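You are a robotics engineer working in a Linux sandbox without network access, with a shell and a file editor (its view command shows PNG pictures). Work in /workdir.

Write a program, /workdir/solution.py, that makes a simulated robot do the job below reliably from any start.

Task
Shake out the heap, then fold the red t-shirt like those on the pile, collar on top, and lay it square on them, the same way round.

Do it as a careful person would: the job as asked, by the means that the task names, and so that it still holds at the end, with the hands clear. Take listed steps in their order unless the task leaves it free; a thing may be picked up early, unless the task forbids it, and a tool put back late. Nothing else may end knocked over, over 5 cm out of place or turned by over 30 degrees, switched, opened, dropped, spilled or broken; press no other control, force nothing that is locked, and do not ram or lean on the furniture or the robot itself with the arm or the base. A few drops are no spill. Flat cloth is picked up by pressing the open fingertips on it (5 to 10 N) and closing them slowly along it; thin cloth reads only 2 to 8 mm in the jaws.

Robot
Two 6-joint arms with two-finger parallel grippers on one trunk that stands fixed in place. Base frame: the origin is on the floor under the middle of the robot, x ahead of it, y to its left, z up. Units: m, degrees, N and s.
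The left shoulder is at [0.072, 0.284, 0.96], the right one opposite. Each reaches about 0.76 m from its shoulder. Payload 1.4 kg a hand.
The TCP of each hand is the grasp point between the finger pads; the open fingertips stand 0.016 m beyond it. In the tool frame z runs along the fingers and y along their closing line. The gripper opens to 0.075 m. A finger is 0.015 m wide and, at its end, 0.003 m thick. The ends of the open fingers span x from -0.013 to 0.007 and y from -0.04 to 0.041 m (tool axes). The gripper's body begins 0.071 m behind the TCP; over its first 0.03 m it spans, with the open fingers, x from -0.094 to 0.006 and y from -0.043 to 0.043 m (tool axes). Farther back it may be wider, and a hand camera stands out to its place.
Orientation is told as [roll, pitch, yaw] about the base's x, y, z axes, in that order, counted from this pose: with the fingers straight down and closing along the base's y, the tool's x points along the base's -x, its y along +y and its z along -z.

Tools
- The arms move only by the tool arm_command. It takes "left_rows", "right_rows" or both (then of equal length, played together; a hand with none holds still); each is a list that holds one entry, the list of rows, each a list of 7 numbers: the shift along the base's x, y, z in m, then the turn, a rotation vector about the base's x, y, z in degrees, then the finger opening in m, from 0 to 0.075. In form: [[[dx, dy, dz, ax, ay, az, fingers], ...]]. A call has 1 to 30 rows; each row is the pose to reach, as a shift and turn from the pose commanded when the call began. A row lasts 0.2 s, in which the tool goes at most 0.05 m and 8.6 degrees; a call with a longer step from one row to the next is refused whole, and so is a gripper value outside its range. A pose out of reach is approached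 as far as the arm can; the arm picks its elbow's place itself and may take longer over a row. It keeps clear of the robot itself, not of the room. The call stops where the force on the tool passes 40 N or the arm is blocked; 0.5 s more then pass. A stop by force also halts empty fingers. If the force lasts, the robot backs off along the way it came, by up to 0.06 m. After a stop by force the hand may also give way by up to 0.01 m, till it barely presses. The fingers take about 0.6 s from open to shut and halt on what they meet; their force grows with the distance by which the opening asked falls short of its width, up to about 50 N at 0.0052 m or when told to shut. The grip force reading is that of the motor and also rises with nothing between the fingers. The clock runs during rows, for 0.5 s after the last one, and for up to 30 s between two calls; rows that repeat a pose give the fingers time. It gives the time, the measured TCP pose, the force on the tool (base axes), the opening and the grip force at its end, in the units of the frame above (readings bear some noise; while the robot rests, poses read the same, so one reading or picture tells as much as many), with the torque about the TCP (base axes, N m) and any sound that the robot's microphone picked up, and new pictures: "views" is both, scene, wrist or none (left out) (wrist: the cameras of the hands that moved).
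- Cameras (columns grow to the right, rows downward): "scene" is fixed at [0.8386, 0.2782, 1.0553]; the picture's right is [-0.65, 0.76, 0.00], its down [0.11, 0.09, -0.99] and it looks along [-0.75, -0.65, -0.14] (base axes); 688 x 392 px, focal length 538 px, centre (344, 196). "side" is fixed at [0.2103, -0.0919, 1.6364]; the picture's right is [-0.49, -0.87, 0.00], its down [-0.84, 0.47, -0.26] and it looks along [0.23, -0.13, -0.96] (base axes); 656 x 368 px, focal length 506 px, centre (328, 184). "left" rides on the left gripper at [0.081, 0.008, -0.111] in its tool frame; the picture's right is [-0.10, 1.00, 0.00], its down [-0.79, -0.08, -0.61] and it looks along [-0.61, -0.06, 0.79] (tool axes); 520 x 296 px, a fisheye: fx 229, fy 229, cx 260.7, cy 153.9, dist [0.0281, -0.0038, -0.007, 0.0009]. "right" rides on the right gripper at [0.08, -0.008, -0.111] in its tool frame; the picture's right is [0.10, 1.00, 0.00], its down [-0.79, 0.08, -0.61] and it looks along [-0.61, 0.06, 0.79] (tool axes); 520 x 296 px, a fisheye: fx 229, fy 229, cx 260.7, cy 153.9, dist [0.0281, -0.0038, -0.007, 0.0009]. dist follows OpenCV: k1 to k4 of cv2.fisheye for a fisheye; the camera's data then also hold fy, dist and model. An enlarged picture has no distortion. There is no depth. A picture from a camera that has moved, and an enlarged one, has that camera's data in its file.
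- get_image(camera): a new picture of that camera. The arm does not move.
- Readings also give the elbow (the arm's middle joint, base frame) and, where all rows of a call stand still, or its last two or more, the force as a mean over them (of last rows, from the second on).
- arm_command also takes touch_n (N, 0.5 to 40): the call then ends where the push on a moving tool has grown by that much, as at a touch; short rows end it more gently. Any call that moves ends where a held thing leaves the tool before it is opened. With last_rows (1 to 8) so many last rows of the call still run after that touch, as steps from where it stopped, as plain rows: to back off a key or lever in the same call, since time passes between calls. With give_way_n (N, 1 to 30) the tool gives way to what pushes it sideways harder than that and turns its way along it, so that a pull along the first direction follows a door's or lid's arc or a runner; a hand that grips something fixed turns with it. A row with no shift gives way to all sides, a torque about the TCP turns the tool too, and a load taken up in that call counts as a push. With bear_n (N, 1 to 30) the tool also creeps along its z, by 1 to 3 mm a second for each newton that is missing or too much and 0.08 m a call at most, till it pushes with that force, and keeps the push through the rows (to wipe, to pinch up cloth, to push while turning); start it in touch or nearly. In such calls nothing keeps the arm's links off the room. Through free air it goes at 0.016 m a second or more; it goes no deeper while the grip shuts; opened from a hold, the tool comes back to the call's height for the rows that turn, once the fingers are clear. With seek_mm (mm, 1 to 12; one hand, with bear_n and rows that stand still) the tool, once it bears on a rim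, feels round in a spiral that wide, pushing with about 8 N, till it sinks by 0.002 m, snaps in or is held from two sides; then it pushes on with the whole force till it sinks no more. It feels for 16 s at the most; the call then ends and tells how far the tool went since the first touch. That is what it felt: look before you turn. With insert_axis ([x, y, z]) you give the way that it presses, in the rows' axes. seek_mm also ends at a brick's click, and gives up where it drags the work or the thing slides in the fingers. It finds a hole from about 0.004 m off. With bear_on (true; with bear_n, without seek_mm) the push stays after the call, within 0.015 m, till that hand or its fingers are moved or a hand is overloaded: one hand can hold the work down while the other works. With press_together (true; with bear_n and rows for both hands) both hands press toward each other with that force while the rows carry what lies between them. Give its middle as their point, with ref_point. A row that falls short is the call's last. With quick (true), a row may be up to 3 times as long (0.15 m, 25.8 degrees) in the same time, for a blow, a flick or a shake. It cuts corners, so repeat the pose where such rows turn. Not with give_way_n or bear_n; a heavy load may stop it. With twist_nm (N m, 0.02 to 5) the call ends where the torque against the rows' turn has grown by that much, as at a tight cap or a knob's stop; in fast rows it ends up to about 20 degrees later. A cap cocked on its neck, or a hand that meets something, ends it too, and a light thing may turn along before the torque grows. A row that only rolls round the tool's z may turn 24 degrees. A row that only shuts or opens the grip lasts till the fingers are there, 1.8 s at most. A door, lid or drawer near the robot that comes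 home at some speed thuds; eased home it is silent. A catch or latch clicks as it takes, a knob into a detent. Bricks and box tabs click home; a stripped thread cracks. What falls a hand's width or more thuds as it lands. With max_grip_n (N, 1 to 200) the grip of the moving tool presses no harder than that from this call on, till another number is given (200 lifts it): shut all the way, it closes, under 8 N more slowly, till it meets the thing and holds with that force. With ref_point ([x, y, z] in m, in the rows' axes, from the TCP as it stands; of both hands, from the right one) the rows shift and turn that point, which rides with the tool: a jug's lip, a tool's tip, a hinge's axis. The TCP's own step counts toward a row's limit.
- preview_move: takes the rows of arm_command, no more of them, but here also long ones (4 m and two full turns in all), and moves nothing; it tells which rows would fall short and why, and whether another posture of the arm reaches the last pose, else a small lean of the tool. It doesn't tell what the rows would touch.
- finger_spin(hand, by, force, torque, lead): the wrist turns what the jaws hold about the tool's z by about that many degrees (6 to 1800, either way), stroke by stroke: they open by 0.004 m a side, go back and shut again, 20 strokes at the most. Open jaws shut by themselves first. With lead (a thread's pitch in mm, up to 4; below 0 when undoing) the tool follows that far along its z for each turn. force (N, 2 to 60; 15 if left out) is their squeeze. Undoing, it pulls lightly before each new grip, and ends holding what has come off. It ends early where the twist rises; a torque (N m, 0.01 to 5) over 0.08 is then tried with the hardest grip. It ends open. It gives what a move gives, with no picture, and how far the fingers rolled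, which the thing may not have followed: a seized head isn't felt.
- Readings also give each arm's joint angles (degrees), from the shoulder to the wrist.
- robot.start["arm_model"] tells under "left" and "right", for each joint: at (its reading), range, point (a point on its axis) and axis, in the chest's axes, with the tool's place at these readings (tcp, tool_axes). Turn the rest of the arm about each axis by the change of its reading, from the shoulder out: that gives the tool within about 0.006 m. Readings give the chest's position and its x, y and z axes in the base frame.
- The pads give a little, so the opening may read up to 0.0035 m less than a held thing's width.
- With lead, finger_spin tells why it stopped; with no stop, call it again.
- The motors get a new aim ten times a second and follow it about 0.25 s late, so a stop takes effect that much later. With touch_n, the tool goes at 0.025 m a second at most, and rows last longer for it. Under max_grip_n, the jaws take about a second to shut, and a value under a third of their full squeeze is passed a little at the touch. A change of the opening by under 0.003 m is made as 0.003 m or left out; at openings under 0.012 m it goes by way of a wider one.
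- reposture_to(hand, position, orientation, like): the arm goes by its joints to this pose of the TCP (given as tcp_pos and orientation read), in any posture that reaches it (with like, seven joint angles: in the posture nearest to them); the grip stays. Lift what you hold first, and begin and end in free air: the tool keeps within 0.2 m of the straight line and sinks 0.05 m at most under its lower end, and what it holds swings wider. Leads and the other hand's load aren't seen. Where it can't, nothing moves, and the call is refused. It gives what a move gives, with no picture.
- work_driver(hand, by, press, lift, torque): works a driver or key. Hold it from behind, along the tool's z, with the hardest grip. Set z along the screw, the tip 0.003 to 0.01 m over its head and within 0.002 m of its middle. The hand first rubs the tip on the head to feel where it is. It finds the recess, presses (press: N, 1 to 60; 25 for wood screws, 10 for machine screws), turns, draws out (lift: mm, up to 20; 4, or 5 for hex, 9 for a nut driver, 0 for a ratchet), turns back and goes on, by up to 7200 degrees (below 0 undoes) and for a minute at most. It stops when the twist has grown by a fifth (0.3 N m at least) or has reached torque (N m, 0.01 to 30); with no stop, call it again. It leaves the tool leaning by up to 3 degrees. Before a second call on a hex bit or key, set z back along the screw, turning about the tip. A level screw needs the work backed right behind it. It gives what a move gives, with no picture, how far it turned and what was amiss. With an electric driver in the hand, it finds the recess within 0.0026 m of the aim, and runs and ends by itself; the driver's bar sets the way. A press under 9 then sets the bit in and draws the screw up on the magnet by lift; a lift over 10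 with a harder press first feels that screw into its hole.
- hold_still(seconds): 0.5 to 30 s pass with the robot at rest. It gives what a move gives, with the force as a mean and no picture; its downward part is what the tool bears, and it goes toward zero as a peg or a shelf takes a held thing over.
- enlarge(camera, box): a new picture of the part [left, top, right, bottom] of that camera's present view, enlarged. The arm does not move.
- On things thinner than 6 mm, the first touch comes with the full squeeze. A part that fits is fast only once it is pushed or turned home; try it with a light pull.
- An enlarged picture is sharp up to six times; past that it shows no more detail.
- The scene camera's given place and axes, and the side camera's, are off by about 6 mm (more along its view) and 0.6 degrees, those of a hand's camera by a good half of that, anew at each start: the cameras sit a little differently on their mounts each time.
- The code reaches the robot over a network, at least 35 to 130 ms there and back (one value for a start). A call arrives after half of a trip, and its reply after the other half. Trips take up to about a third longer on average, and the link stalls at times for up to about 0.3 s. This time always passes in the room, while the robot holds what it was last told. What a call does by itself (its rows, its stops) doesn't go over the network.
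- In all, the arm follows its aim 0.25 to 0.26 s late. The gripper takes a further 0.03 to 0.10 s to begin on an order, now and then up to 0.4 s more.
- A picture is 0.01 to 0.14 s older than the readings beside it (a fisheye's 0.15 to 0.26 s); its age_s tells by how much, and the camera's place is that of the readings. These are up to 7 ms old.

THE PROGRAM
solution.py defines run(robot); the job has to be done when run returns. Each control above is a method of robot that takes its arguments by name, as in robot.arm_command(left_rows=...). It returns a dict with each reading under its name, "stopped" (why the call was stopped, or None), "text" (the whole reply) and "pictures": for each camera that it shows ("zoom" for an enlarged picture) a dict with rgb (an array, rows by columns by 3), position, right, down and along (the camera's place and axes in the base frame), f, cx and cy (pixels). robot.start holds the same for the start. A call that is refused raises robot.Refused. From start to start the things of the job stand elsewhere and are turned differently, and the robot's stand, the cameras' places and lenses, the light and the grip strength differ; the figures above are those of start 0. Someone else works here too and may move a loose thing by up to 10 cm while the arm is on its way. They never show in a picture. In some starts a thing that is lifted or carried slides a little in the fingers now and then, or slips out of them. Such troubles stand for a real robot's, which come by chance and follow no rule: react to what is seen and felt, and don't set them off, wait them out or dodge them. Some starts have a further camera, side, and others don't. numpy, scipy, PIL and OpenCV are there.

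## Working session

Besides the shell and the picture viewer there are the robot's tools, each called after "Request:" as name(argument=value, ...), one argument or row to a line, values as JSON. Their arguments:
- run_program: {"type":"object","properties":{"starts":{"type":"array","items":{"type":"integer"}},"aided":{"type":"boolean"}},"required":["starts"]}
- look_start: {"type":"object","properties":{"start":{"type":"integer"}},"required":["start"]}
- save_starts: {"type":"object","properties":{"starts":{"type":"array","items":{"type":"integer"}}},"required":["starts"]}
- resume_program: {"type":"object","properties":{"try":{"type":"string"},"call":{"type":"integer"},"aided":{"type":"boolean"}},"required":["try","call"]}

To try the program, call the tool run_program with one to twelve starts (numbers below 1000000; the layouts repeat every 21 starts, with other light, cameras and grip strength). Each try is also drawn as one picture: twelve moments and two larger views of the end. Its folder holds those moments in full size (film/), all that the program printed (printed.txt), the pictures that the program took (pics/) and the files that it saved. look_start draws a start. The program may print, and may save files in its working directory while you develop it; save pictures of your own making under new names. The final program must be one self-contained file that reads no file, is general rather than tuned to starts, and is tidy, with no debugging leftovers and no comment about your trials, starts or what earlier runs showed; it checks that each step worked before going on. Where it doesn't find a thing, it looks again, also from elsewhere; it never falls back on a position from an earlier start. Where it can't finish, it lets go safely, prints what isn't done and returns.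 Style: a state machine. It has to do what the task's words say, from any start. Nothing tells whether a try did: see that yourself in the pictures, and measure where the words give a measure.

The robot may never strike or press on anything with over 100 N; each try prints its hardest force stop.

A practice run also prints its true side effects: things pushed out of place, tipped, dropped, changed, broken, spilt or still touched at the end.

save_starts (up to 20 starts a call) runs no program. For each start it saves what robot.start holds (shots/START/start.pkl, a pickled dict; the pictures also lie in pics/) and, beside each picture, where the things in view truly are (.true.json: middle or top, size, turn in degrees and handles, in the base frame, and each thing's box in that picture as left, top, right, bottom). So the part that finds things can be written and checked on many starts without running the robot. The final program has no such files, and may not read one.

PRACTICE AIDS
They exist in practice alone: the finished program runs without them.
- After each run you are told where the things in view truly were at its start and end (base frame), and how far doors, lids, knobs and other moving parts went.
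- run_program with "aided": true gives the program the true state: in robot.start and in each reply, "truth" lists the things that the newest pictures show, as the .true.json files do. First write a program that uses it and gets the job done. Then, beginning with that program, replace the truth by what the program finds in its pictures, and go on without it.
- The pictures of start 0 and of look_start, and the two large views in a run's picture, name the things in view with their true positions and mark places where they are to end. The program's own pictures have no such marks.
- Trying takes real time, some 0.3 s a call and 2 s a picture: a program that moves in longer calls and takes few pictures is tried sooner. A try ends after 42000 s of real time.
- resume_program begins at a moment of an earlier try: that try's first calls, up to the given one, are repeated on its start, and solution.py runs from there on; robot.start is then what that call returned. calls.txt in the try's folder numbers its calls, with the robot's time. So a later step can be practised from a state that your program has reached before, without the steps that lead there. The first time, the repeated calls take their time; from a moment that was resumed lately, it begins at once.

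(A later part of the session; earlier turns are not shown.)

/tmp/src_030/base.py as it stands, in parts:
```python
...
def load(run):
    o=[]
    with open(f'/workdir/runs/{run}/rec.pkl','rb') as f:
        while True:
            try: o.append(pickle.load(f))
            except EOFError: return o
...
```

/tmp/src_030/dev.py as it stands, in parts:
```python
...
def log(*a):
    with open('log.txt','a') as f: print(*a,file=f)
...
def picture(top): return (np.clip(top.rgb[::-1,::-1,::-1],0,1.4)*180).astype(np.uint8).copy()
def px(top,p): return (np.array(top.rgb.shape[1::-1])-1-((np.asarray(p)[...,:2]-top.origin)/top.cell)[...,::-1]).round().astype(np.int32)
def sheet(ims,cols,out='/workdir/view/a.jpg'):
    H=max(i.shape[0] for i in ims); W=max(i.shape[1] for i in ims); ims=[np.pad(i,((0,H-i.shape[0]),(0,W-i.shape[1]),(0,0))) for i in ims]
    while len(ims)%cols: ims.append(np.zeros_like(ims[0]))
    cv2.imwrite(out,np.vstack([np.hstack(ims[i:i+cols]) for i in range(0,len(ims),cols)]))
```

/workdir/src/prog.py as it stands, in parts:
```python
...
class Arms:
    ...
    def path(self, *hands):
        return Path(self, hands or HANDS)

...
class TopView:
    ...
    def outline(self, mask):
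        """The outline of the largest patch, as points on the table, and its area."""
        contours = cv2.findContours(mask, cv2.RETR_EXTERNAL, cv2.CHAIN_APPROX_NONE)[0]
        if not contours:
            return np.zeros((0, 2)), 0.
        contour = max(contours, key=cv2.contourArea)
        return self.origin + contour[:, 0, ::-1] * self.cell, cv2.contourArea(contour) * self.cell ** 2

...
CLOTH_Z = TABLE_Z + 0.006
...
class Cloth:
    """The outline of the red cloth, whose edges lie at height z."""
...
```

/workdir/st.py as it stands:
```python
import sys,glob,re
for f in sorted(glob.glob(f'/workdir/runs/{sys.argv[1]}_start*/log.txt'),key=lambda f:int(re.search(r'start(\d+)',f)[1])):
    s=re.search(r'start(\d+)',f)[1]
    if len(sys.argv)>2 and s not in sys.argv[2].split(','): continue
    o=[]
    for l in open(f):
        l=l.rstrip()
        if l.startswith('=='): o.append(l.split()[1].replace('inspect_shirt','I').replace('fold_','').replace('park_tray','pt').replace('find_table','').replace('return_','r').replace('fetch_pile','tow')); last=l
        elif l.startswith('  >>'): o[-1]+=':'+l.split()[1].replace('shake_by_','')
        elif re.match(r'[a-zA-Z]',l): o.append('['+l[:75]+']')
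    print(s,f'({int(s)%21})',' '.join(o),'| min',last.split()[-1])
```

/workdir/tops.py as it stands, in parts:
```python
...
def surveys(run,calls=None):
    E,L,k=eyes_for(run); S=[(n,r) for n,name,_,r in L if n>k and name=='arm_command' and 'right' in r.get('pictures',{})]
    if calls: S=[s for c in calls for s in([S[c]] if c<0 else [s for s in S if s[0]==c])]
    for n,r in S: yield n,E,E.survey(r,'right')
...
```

```bash
cd /workdir; for s in 94 104; do echo == $s; awk '/== stack/{c++} c>=1 && c<=2' runs/030_start$s/log.txt | cut -c1-230 | head -34; done
```

```text
== 94
== stack call 75 t 266 min 77
#76 t268.5 9s | r [ 0.354 -0.04   1.343] F[ 0  0 -2] w0.0 g41 
     truth red [0.533, 0.002, 0.753] [[0.446, 0.085, 0.743], [0.437, -0.039, 0.755], [0.526, -0.05, 0.752], [0.527, -0.028, 0.779]] [0.406, -0.005, 0.742] 0.29 0.786
    find_cloth . . -> area 0.041 len 0.240 hem 0.00
    find_parcel <prog.TopView object at 0x7f80c0cfb9d0> -> Box([ 0.52   0.01  86.876] [0.188 0.22 ])
  > lay_on_pile . . Box([  0.52    0.01  176.876] [0.22  0.188]) 0.740 Box([ 0.438 -0.229  1.741] [0.198 0.167])
#77 t272.9 18s | l [0.618 0.096 0.816] F[-1  2  2] w35.0 g0 | r [ 0.607 -0.09   0.816] F[-5 -2  0] w35.0 g0 
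     truth red [0.533, 0.002, 0.753] [[0.446, 0.085, 0.743], [0.437, -0.039, 0.755], [0.526, -0.05, 0.752], [0.527, -0.028, 0.779]] [0.406, -0.005, 0.742] 0.29 0.786
     truth folded yellow [0.443, -0.228, 0.771] -89.0 0
     truth folded blue t [0.441, -0.236, 0.75] -91.0 0
     truth cardboard fla [0.783, -0.377, 0.767] -178.0 0
    offset left [0.624 0.085 0.748] [ 0.004 -0.   ]
    offset right [ 0.615 -0.075  0.748] [ 0.004 -0.   ]
#78 t275.4 63s | l [0.629 0.092 0.763] F[-6  1  4] w35.0 g0 | r [ 0.622 -0.087  0.763] F[ 0 -1  4] w35.0 g0 
#79 t278.3 134s | l [0.617 0.096 0.763] F[-7  1 -1] w0.0 g41 | r [ 0.611 -0.088  0.765] F[ 7  1 -4] w4.0 g10 
stack: the left hand caught no cloth
#80 t280.3 58s | l [0.608 0.124 0.864] F[ 8 -2 -1] w30.0 g0 | r [ 0.603 -0.118  0.871] F[ 6  2 -1] w30.0 g0 
== stack call 80 t 280 min 82
#81 t284.1 14s | l [0.376 0.356 1.206] F[2 0 3] w0.0 g41 | r [ 0.359 -0.039  1.34 ] F[1 2 2] w0.0 g41 
     truth red [0.539, 0.004, 0.753] [[0.458, 0.091, 0.742], [0.441, -0.035, 0.753], [0.53, -0.049, 0.752], [0.533, -0.026, 0.779]] [0.412, 0.0, 0.742] 0.29 0.785
    find_cloth . . -> area 0.041 len 0.244 hem 0.00
    find_parcel <prog.TopView object at 0x7f80c0cfb9d0> -> Box([ 0.526  0.012 85.486] [0.186 0.221])
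  > lay_on_pile . . Box([  0.526   0.012 175.486] [0.221 0.186]) 0.740 Box([ 0.438 -0.229  1.741] [0.198 0.167])
#82 t288.5 16s | l [0.627 0.095 0.813] F[-5  1  0] w35.0 g0 | r [ 0.615 -0.089  0.814] F[-7 -1  1] w35.0 g0 
     truth red [0.539, 0.004, 0.753] [[0.458, 0.091, 0.742], [0.441, -0.035, 0.753], [0.53, -0.049, 0.752], [0.533, -0.026, 0.779]] [0.412, 0.0, 0.742] 0.29 0.785
     truth folded yellow [0.443, -0.228, 0.771] -89.0 0
     truth folded blue t [0.441, -0.236, 0.75] -91.0 0
     truth cardboard fla [0.783, -0.377, 0.767] -178.0 0
    offset left [0.633 0.084 0.748] [ 0.006 -0.   ]
    offset right [ 0.62  -0.076  0.748] [ 0.005 -0.   ]
#83 t291.0 48s | l [0.64  0.09  0.763] F[-5  2  6] w35.0 g0 | r [ 0.628 -0.086  0.765] F[3 1 3] w35.0 g0 
#84 t294.0 130s | l [0.627 0.094 0.762] F[ 2  0 -2] w0.0 g40 | r [ 0.616 -0.088  0.769] F[-6 -1 -1] w3.4 g53 
stack: the left hand caught no cloth
#85 t296.2 50s | l [0.623 0.123 0.869] F[ 8 -2 -1] w30.0 g0 | r [ 0.611 -0.117  0.88 ] F[7 2 0] w30.4 g0 
== 104
== stack call 96 t 327 min 117
#97 t329.0 8s | r [ 0.336 -0.02   1.35 ] F[-1 -1 -2] w0.0 g36 
     truth red [0.514, 0.031, 0.754] [[0.424, 0.096, 0.748], [0.415, -0.013, 0.759], [0.511, 0.052, 0.751], [0.483, 0.031, 0.76]] [0.399, 0.054, 0.742] 0.27 0.793
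    find_cloth . . -> area 0.038 len 0.246 hem 0.00
    find_parcel <prog.TopView object at 0x7fe6458e7750> -> Box([ 0.501  0.029 76.189] [0.183 0.207])
  > lay_on_pile . . Box([  0.501   0.029 166.189] [0.207 0.183]) 0.740 Box([ 0.419 -0.23   4.464] [0.204 0.169])
#98 t333.8 17s | l [0.598 0.101 0.813] F[-5  1  1] w49.6 g0 | r [ 0.569 -0.078  0.817] F[-9 -3  0] w50.3 g0 
     truth red [0.514, 0.031, 0.754] [[0.424, 0.096, 0.748], [0.415, -0.013, 0.759], [0.511, 0.052, 0.751], [0.483, 0.031, 0.76]] [0.399, 0.054, 0.742] 0.27 0.793
     truth folded yellow [0.426, -0.229, 0.771] -86.0 0
     truth folded blue t [0.428, -0.236, 0.75] -89.0 0
     truth cardboard fla [0.797, -0.375, 0.767] -178.0 0
    offset left [0.605 0.085 0.748] [ 0.005 -0.001]
    offset right [ 0.567 -0.069  0.748] [-0.001  0.   ]
#99 t336.3 47s | l [0.609 0.098 0.763] F[-4  2  4] w49.6 g0 | r [ 0.572 -0.075  0.763] F[ 2 -2  4] w50.0 g0 
#100 t339.5 117s | l [0.599 0.1   0.766] F[ 4 -1 -1] w0.0 g40 | r [ 0.566 -0.077  0.772] F[ 0 -1 -2] w6.5 g19 
stack: the left hand caught no cloth
#101 t341.4 58s | l [0.59  0.133 0.868] F[ 8 -2  0] w29.9 g0 | r [ 0.554 -0.107  0.875] F[3 1 0] w30.3 g0 
== stack call 101 t 341 min 121
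#102 t345.4 11s | l [0.373 0.354 1.204] F[-1 -1 -2] w0.0 g40 | r [ 0.34  -0.023  1.347] F[1 0 1] w0.0 g40 
     truth red [0.527, 0.027, 0.753] [[0.444, 0.1, 0.748], [0.425, -0.006, 0.759], [0.527, 0.05, 0.751], [0.497, 0.031, 0.759]] [0.414, 0.062, 0.742] 0.28 0.786
    find_cloth . . -> area 0.039 len 0.250 hem 0.00
    find_parcel <prog.TopView object at 0x7fe6458e7750> -> Box([ 0.512  0.029 71.969] [0.184 0.207])
  > lay_on_pile . . Box([  0.512   0.029 161.969] [0.207 0.184]) 0.740 Box([ 0.419 -0.23   4.464] [0.204 0.169])
#103 t350.2 12s | l [0.618 0.094 0.815] F[1 1 1] w50.3 g0 | r [ 0.569 -0.084  0.819] F[-2 -1  0] w50.3 g0 
     truth red [0.527, 0.027, 0.753] [[0.444, 0.1, 0.748], [0.425, -0.006, 0.759], [0.527, 0.05, 0.751], [0.497, 0.031, 0.759]] [0.414, 0.062, 0.742] 0.28 0.786
     truth folded yellow [0.426, -0.229, 0.771] -86.0 0
     truth folded blue t [0.428, -0.236, 0.75] -89.0 0
     truth cardboard fla [0.797, -0.375, 0.767] -178.0 0
    offset left [0.62  0.078 0.748] [ 0.009 -0.002]
    offset right [ 0.57  -0.074  0.748] [-0.  0.]
#104 t352.6 32s | l [0.626 0.091 0.765] F[-2  2  4] w50.3 g0 | r [ 0.574 -0.082  0.764] F[-2 -3  6] w50.0 g0 
#105 t355.7 101s | l [0.616 0.093 0.767] F[ 3  0 -2] w0.0 g40 | r [ 0.568 -0.083  0.77 ] F[ 0  0 -2] w6.8 g24 
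stack: the left hand caught no cloth
#106 t357.8 51s | l [0.606 0.124 0.862] F[ 8 -1 -1] w29.9 g0 | r [ 0.552 -0.113  0.876] F[-7  0 -2] w29.9 g0 
```

```bash
cd /workdir; for s in 99 101; do echo == $s; awk '/== stack/{c++} /== return_pile/{c=9} c>=1 && c<=2' runs/030_start$s/log.txt | cut -c1-230 | head -30; done; cat show.py
```

```text
== 99
== stack call 69 t 248 min 78
#70 t250.7 9s | r [ 0.343 -0.03   1.351] F[-2 -2 -6] w0.0 g34 
     truth red [0.504, 0.01, 0.754] [[0.404, 0.081, 0.769], [0.431, -0.037, 0.752], [0.479, 0.047, 0.753], [0.485, 0.001, 0.759]] [0.384, 0.01, 0.742] 0.27 0.79
    find_cloth . . -> area 0.037 len 0.230 hem 0.00
    find_parcel <prog.TopView object at 0x7f5a019abc50> -> Box([ 0.488  0.006 88.951] [0.165 0.212])
  > lay_on_pile . . Box([  0.488   0.006 178.951] [0.212 0.165]) 0.740 Box([ 0.418 -0.229  3.442] [0.203 0.166])
#71 t255.1 16s | l [0.589 0.084 0.816] F[-4  1  0] w34.9 g0 | r [ 0.585 -0.07   0.818] F[-6 -1  0] w34.9 g0 
     truth red [0.504, 0.01, 0.754] [[0.404, 0.081, 0.769], [0.431, -0.037, 0.752], [0.479, 0.047, 0.753], [0.485, 0.001, 0.759]] [0.384, 0.01, 0.742] 0.27 0.79
     truth folded yellow [0.427, -0.224, 0.771] -87.0 0
     truth folded blue t [0.428, -0.232, 0.75] -90.0 0
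     truth cardboard fla [0.739, -0.371, 0.767] -177.0 0
    offset left [0.585 0.074 0.748] [ 0.006 -0.   ]
    offset right [ 0.583 -0.067  0.748] [0.004 0.   ]
#72 t257.7 57s | l [0.597 0.079 0.763] F[4 0 5] w35.3 g0 | r [ 0.592 -0.068  0.765] F[-3 -1  5] w35.3 g0 
#73 t270.3 512s | l [0.588 0.083 0.768] F[ 4  0 -2] w3.2 g7 | r [ 0.586 -0.07   0.779] F[-8 -3  0] w5.0 g50 
#74 t277.1 279s | l [ 0.372 -0.145  0.88 ] F[ 3 -5  0] w2.9 g6 | r [ 0.378 -0.312  0.885] F[ 3  1 -1] w5.0 g50 
#75 t281.0 165s | l [ 0.295 -0.031  0.941] F[ 0 -5 -1] w34.6 g0 | r [ 0.302 -0.317  0.901] F[ 0 -3 -2] w34.9 g0 
== check_stack call 75 t 281 min 96
#76 t284.8 14s | l [0.373 0.359 1.206] F[-2 -1 -2] w0.0 g39 | r [ 0.429 -0.173  1.35 ] F[-1 -2 -4] w0.0 g39 
     truth red [0.434, -0.225, 0.795] [[0.519, -0.123, 0.771], [0.483, -0.295, 0.788], [0.467, -0.188, 0.795], [0.497, -0.235, 0.782]] [0.55, -0.223, 0.763] 0.3 0.819
    find_cloth . . -> area 0.047 len 0.248 hem 0.00
    find_parcel <prog.TopView object at 0x7f5a019abc50> -> Box([ 0.426 -0.23   7.313] [0.219 0.189])
    neckline . . Frame([ 0.535 -0.216  7.313]) 0.796 -> 2.9583907
#78 t290.5 56s | r [ 0.34  -0.277  0.805] F[-3  1  4] w50.0 g0 
#79 t293.1 88s | r [ 0.333 -0.187  0.805] F[0 0 2] w50.0 g0 
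#80 t294.3 45s | r [ 0.327 -0.189  0.865] F[ 0 -2 -1] w50.0 g0 
patted
#81 t299.1 15s | r [ 0.43  -0.172  1.348] F[4 1 4] w0.0 g38 
     truth red [0.434, -0.225, 0.794] [[0.519, -0.123, 0.771], [0.483, -0.295, 0.788], [0.466, -0.188, 0.795], [0.497, -0.235, 0.782]] [0.55, -0.224, 0.763] 0.31 0.817
    find_cloth . . -> area 0.048 len 0.252 hem 0.00
== 101
== stack call 98 t 336 min 116
#99 t338.2 8s | r [ 0.336 -0.023  1.349] F[-1 -2 -5] w0.0 g42 
     truth red [0.509, 0.031, 0.754] [[0.41, 0.087, 0.747], [0.418, -0.007, 0.753], [0.47, 0.047, 0.761], [0.467, 0.004, 0.757]] [0.392, 0.042, 0.742] 0.26 0.788
    find_cloth . . -> area 0.037 len 0.236 hem 0.00
    find_parcel <prog.TopView object at 0x7fa71676fc50> -> Box([ 0.497  0.035 82.196] [0.168 0.209])
  > lay_on_pile . . Box([  0.497   0.035 172.196] [0.209 0.168]) 0.740 Box([ 0.422 -0.22   3.666] [0.203 0.169])
#100 t342.8 16s | l [0.59  0.104 0.808] F[ 4 -2 -1] w50.0 g0 | r [ 0.573 -0.06   0.816] F[-5 -2  0] w49.6 g0 
     truth red [0.509, 0.031, 0.754] [[0.41, 0.087, 0.747], [0.418, -0.007, 0.753], [0.47, 0.047, 0.761], [0.467, 0.004, 0.757]] [0.392, 0.042, 0.742] 0.26 0.788
     truth folded yellow [0.43, -0.22, 0.771] -87.0 0
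     truth folded blue t [0.43, -0.228, 0.75] -90.0 0
     truth cardboard fla [0.795, -0.371, 0.767] -176.0 0
    offset left [0.594 0.095 0.748] [ 0.005 -0.001]
    offset right [ 0.574 -0.048  0.748] [ 0.004 -0.   ]
#101 t345.3 53s | l [0.601 0.101 0.769] F[4 0 4] w50.0 g0 | r [ 0.581 -0.056  0.759] F[-10  -3   4] w49.6 g0 
#102 t348.4 128s | l [0.592 0.102 0.774] F[-5  1 -2] w6.8 g21 | r [ 0.576 -0.056  0.774] F[-4  0  0] w7.6 g26 
#103 t355.2 232s | l [ 0.372 -0.143  0.88 ] F[ 2 -4  1] w6.4 g19 | r [ 0.38  -0.309  0.882] F[ 1 -1  0] w7.2 g24 
#104 t359.6 115s | l [ 0.285 -0.026  0.939] F[ 0 -5 -1] w35.6 g0 | r [ 0.293 -0.312  0.899] F[ 0 -1 -2] w35.2 g0 
== check_stack call 104 t 360 min 126
#105 t363.4 11s | l [0.377 0.348 1.205] F[ 1 -1  0] w0.0 g42 | r [ 0.427 -0.165  1.348] F[-1 -2 -4] w0.0 g42 
     truth red [0.401, -0.228, 0.799] [[0.493, -0.165, 0.787], [0.446, -0.29, 0.785], [0.466, -0.214, 0.798], [0.438, -0.257, 0.783]] [0.53, -0.237, 0.783] 0.28 0.829
    find_cloth . . -> area 0.044 len 0.258 hem 0.00
    find_parcel <prog.TopView object at 0x7fa71676fc50> -> Box([ 0.412 -0.224 89.93 ] [0.167 0.227])
    neckline . . Frame([ 0.526 -0.224 -0.07 ]) 0.796 -> 4.5600867
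"""show.py cols width run:call:cam ...   (call may be negative or * for all; cam may be *) -> view/a.jpg"""
import sys; sys.path.insert(0,'/workdir/src')
from base import *
cols,W=int(sys.argv[1]),int(sys.argv[2]); ims=[]; cache={}
for spec in sys.argv[3:]:
    run,call,cam=spec.split(':'); L=cache.setdefault(run,None) or load(run); cache[run]=L
    S=[(n,k,c) for n,_,_,r in L for k,c in r.get('pictures',{}).items() if cam=='*' or k in cam.split(',')]
    if call!='*':
        S=[s for x in call.split(',') for s in([S[int(x)]] if int(x)<0 else [s for s in S if s[0]==int(x)])]
    for n,k,c in S:
        im=c['rgb'][...,::-1].copy(); s=W/im.shape[1]
        im=cv2.resize(im,None,fx=s,fy=s,interpolation=cv2.INTER_AREA if s<1 else cv2.INTER_CUBIC)[:,:W]
        cv2.putText(im,f'{run} {n} {k}',(4,14),0,.45,(255,255,0),1); ims.append(im)
rows=[]
for i in range(0,len(ims),cols):
    r=ims[i:i+cols]; H=max(x.shape[0] for x in r); M=np.zeros((H,W*cols,3),np.uint8)
    for j,x in enumerate(r): M[:x.shape[0],j*W:j*W+x.shape[1]]=x
    rows.append(M)
cv2.imwrite('/workdir/view/a.jpg',np.vstack(rows))
```

```bash
cd /workdir; python3 show.py 3 520 030_start94:76:right 030_start94:77:left,right 030_start104:97:right 030_start104:98:left,right 030_start99:70:right 030_start99:71:left,right
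```

```text
(no output)
```

View /workdir/view/a.jpg

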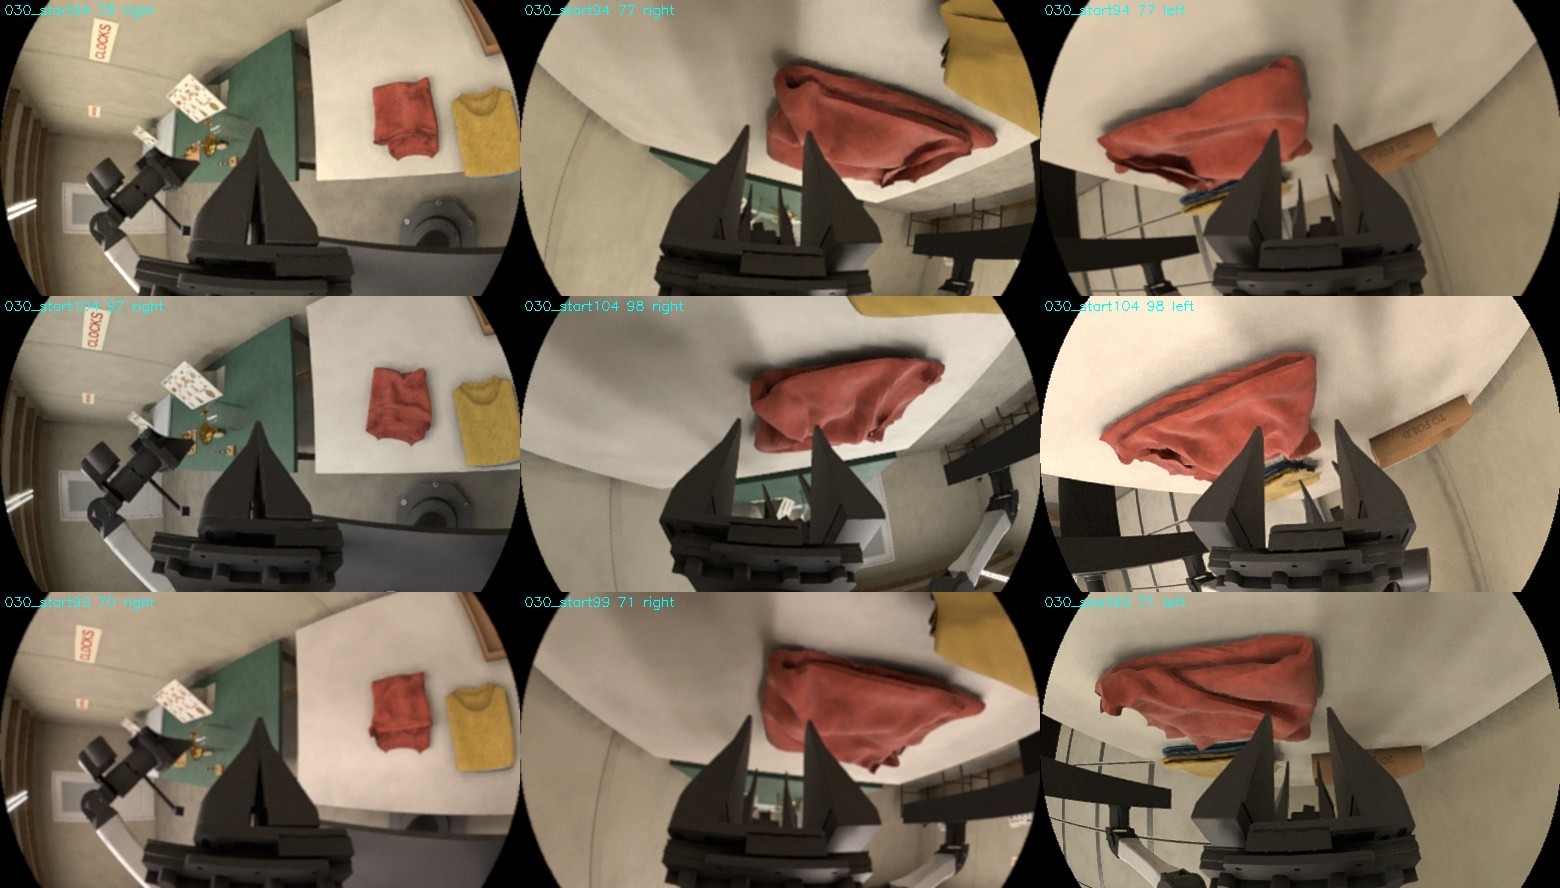

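```bash
cd /workdir; cat seq.py; python3 st.py 029 | cut -c1-260; grep -n "def lay_crossed" -A22 exp/src_029/p6_moves.py
```

```text
"""seq.py RUN N,N.. [max per row] : one row of shirt top views per start -> view/a.jpg"""
import sys,os; sys.path.insert(0,'/workdir'); 
from tops import *
run=sys.argv[1]; K=int(sys.argv[3]) if len(sys.argv)>3 else 9; skip=int(sys.argv[4]) if len(sys.argv)>4 else 0; ims=[]
for s in sys.argv[2].split(','):
    R=f'{run}_start{s}'; txt=open(f'/workdir/runs/{R}/log.txt').read().split('\n'); calls={}; n=0
    for i,l in enumerate(txt):
        if l.startswith('#'): n=int(l[1:].split()[0])
        if 'find_cloth' in l: calls[n]=next((x.split()[1].replace('shake_by_','') for x in txt[i+1:i+9] if x.startswith(('  >','=='))),'')
    row=[]; last=None; L=load(R)
    for n,E,v in surveys(R,list(calls)):
        t=next((t for t in L[n][3].get('truth',[]) if t['name'].startswith('red')),None)
        if t and last is not None and abs(np.array(t['own_corners'])-last).max()<.01: continue
        last=t and np.array(t['own_corners']); y=0 if not t or abs(t['centre'][1])<.15 else t['centre'][1]
        top=E.top(v,CLOTH_Z,(.19,.87,y-.29,y+.29),.58/(1600//K)); im=picture(top)
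        if t:
            for c,col in zip(t['own_corners']+[t['neck']],((0,255,0),(255,0,0),(0,160,0),(255,160,0),(0,255,255))): cv2.circle(im,tuple(px(top,c)),3,col,-1)
        cv2.putText(im,f"{s} #{n} {t and t['lies_open']} {calls[n]}",(2,11),0,.4,(255,0,0),1); row.append(im)
    row=row[skip:skip+K]; ims+=row+[np.zeros_like(im)]*(K-len(row))
if os.path.exists('view/a.jpg'): os.remove('view/a.jpg')
sheet(ims,K)
63 (0)  pt pt I:ends [inspect_shirt: the right hand caught no cloth] I:ends [inspect_shirt: the left hand caught no cloth] I:ends I:hem I:hem I:cross_sleeves [inspect_shirt: the left hand caught no cloth] I:ends [inspect_shirt: stopped in row 6 (left hand): th
64 (1)  pt pt I:ends I:hem I left right in_half [fold_in_half: right hand out of reach, approached as far as the arm can: ro] in_half [fold_in_half: right hand out of reach, approached as far as the arm can: ro] in_half [fold_in_half: right hand out of reach, 
66 (3)  pt pt I:ends I:hem I:hem I left right in_half turn_round check_turn tow tow tow stack check_stack rpile rpile rpile rtray rtray finish [The shirt lies folded on the pile.] | min 85
67 (4)  pt pt pt I:ends I:hem I:cross_sleeves I:ends I:hem I left right in_half turn_round check_turn tow tow tow tow stack check_stack rpile rpile rpile rtray rtray rtray finish [The shirt lies folded on the pile.] | min 98
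70 (7)  pt pt I:ends I:hem I:cross_sleeves I:ends I:hem I left right in_half [fold_in_half: left hand out of reach, approached as far as the arm can: row] in_half [fold_in_half: left hand out of reach, approached as far as the arm can: row] in_half [fold_in_ha
71 (8)  pt pt I:ends I:hem I:hem I left right in_half [fold_in_half: right hand out of reach, approached as far as the arm can: ro] in_half turn_round check_turn tow tow tow stack check_stack rpile rpile rpile rtray rtray finish [The shirt lies folded on the p
73 (10)  pt pt pt I:ends I:hem I left right in_half turn_round check_turn tow tow tow tow stack check_stack check_stack rpile rpile rpile rpile rpile rtray rtray rtray finish [The shirt lies folded on the pile.] | min 87
75 (12)  pt pt I:ends I:hem I:hem I:ends I left right [fold_right: the shirt is not where it was seen] right [fold_right: stopped in row 3 (right hand): the force on the tool passed its] right in_half [fold_in_half: right hand out of reach, approached as far a
76 (13)  pt pt I:ends I:hem I:cross_sleeves I:ends I:ends I:hem I:hem I left right in_half [fold_in_half: left hand out of reach, approached as far as the arm can: row] in_half [fold_in_half: right hand out of reach, approached as far as the arm can: ro] in_ha
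77 (14)  pt pt I:ends I:hem I left [fold_left: the shirt is not where it was seen] left [fold_left: the shirt is not where it was seen] left [fold_left: the shirt is not where it was seen] left right [fold_right: right hand out of reach, approached as far as t
79 (16)  pt pt I:ends I:hem I:cross_sleeves I:ends I:hem I left right in_half turn_round check_turn tow tow tow tow stack check_stack rpile rpile rpile rpile rtray rtray rtray finish [The shirt lies folded on the pile.] | min 100
81 (18)  pt pt pt I:ends I:hem I:cross_sleeves I:ends I:ends I:ends [inspect_shirt: the left hand caught no cloth] I:ends [inspect_shirt: the right hand caught no cloth] I:ends | min 65
155:    def lay_crossed(self, near, far):
156-        """Lay the shirt down to the right, with the left hand's pinch at the far point and the right hand's at the near one."""
157-        def pose(hand, point, turn, lean):
158-            yaw = heading(point - BASE[hand]) * 0.75
159-            return leaning(hand, point, yaw, lean, np.clip(self.rolls[hand] + turn - yaw, -90, 90))
160-
161-        def at(y, z, turn, lean):
162-            line = max((far[0] - near[0]) / 2, 0.11) * towards(90 + turn)
163-            return {h: pose(h, at_height([far[0], y] - abs(line) * [1, 0] + SIDE[h] * line, z), turn, lean) for h in HANDS}
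164-
165-        path = self.arms.path().to(self.at(0.45, 1.04, 45)).to(at(-0.1, 1.19, -35, 55)).to(at(-0.18, 1.05, -55, 45))
166-        path.to(at(-0.15, 0.86, -65, 32)).to(at(far[1] - 0.04, TABLE_Z + 0.03, -70, 28), step=0.035)
167-        draw_back(let_go(path, ['left']), ['left']).to({'left': ASIDE['left']}, by_joints=True)
168-        path.to({'right': pose('right', at_height(near, TABLE_Z + 0.026), -70, 20)}, step=0.035)
169-        draw_back(let_go(path, ['right']), ['right']).run()
170-
171-
172-HEM_TILT, HEM_SPARE, SLEEVE_SPARE, ARC = 50, 0.03, 0., 0.7
173-
174-
175-def fold_side(arms, cloth, shirt, hand):
176-    """Turn the side next to this hand over: it takes the sleeve and the other hand the corner of the hem.
177-
```

```bash
cd /workdir; python3 seq.py 029 67,70,76,79,81 7 2>&1 | tail -3
```

```text
(no output)
```

View /workdir/view/a.jpg

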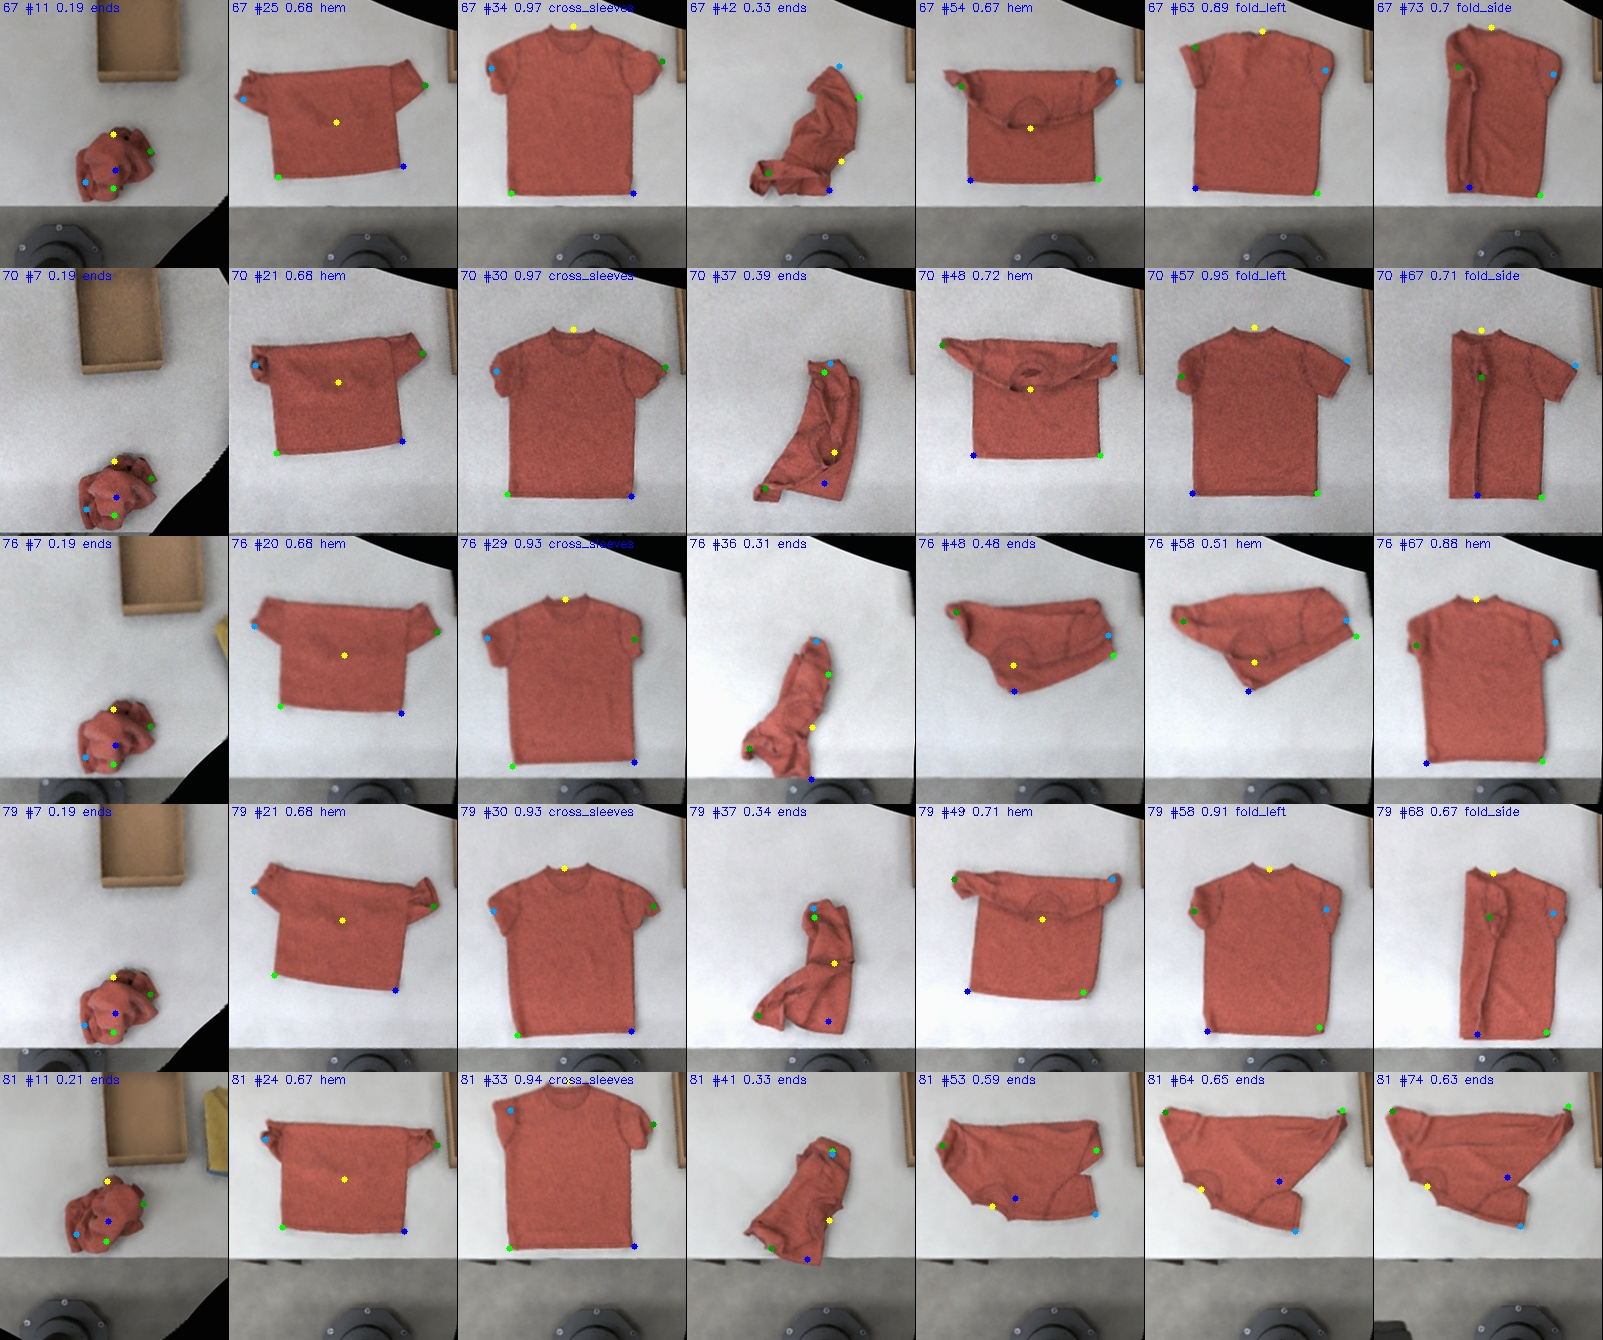

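```bash
cd /workdir; cat tops.py; cat > /tmp/q1.py <<'E'
"""q1.py RUN N,N : close top views at the folding stages"""
import sys,os; sys.path.insert(0,'/workdir')
from tops import *
run=sys.argv[1]; ims=[]; want=(sys.argv[3] if len(sys.argv)>3 else 'fold_left,fold_right,fold_in_half,turn_round,check_turn,check_stack').split(',')
K=len(want); W=1560//K
for s in sys.argv[2].split(','):
    R=f'{run}_start{s}'; txt=open(f'/workdir/runs/{R}/log.txt').read().split('\n'); calls={}; n=0; st=''
    for l in txt:
        if l.startswith('#'): n=int(l[1:].split()[0])
        if l.startswith('=='): st=l.split()[1]
        if 'find_cloth' in l and st in want and (st not in calls or st!='check_stack'): calls[st]=n
    L=load(R); V={n:(E,v) for n,E,v in surveys(R,list(calls.values()))}
    for st in want:
        if st not in calls: ims.append(np.zeros((10,W,3),np.uint8)); continue
        n=calls[st]; E,v=V[n]; t=next((t for t in L[n][3].get('truth',[]) if t['name'].startswith('red')),None)
        z=CLOTH_Z if st.startswith('fold') else .754 if st!='check_stack' else .796
        c=Cloth(E,v,z); x,y=(c.outline.min(0)+c.outline.max(0))/2; hw=.25 if st=='fold_left' else .2 if st=='fold_right' else .15; hl=.24 if st.startswith('fold') else .17
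        hw=max(hw,hl/1.15)
        top=E.top(v,z,(x-hl,x+hl,y-hw,y+hw),2*hw/W); im=picture(top)
        if t:
            for c,col in zip(t['own_corners']+[t['neck']],((0,255,0),(255,0,0),(0,160,0),(255,160,0),(0,255,255))): cv2.circle(im,tuple(px(top,c)),2,col,-1)
        cv2.putText(im,f"{s} #{n} {st} {t and t['top_z']}",(2,11),0,.4,(255,0,0),1); ims.append(im[:,:W])
sheet(ims,K)
E
cp /tmp/q1.py tools_tmp/; python3 /tmp/q1.py 030 86,99,101,103,104 fold_right,fold_in_half,turn_round,check_turn,check_stack
```

```text
"""tops.py RUN[:calls] ... [-w half] : top views of the surveys around the red cloth -> view/a.jpg"""
import sys,os; sys.path.insert(0,'/workdir/src')
from dev import *
from prog import *
def eyes_for(run):
    E=Eyes(None); L=load(run)
    if L[0][3]['t']>1: E.calibrate(load('008_start13')[0][3]); E.calibrate(load('011_start13')[1][3]); return E,L,0
    E.calibrate(L[0][3]); k=0
    for n,_,kw,r in L[1:]:
        if not r.get('pictures'): continue
        ok=E.corner is not None; E.calibrate(r); k=n
        if ok: break
    return E,L,k
def surveys(run,calls=None):
    E,L,k=eyes_for(run); S=[(n,r) for n,name,_,r in L if n>k and name=='arm_command' and 'right' in r.get('pictures',{})]
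    if calls: S=[s for c in calls for s in([S[c]] if c<0 else [s for s in S if s[0]==c])]
    for n,r in S: yield n,E,E.survey(r,'right')
if __name__=='__main__':
    a=sys.argv[1:]; o=dict(w=.3,c=6,z=CLOTH_Z,p=.0025)
    while a[0].startswith('-'): o[a[0][1]]=float(a[1]); a=a[2:]
    ims=[]
    for spec in a:
        run,*c=spec.split(':')
        for n,E,v in surveys(run,c and [int(x) for x in c[0].split(',')]):
            cl=find_cloth(E,v); x,y=(cl.points.min(0)+cl.points.max(0))/2 if cl else (.5,0); w=o['w']
            im=picture(E.top(v,o['z'],(x-w,x+w,y-w,y+w),o['p'])); cv2.putText(im,f"{run.replace('_start',':')} #{n} {x:.2f},{y:.2f}",(2,11),0,.38,(255,0,0),1); ims.append(im)
    if os.path.exists('view/a.jpg'): os.remove('view/a.jpg')
    sheet(ims,int(o['c']))
```

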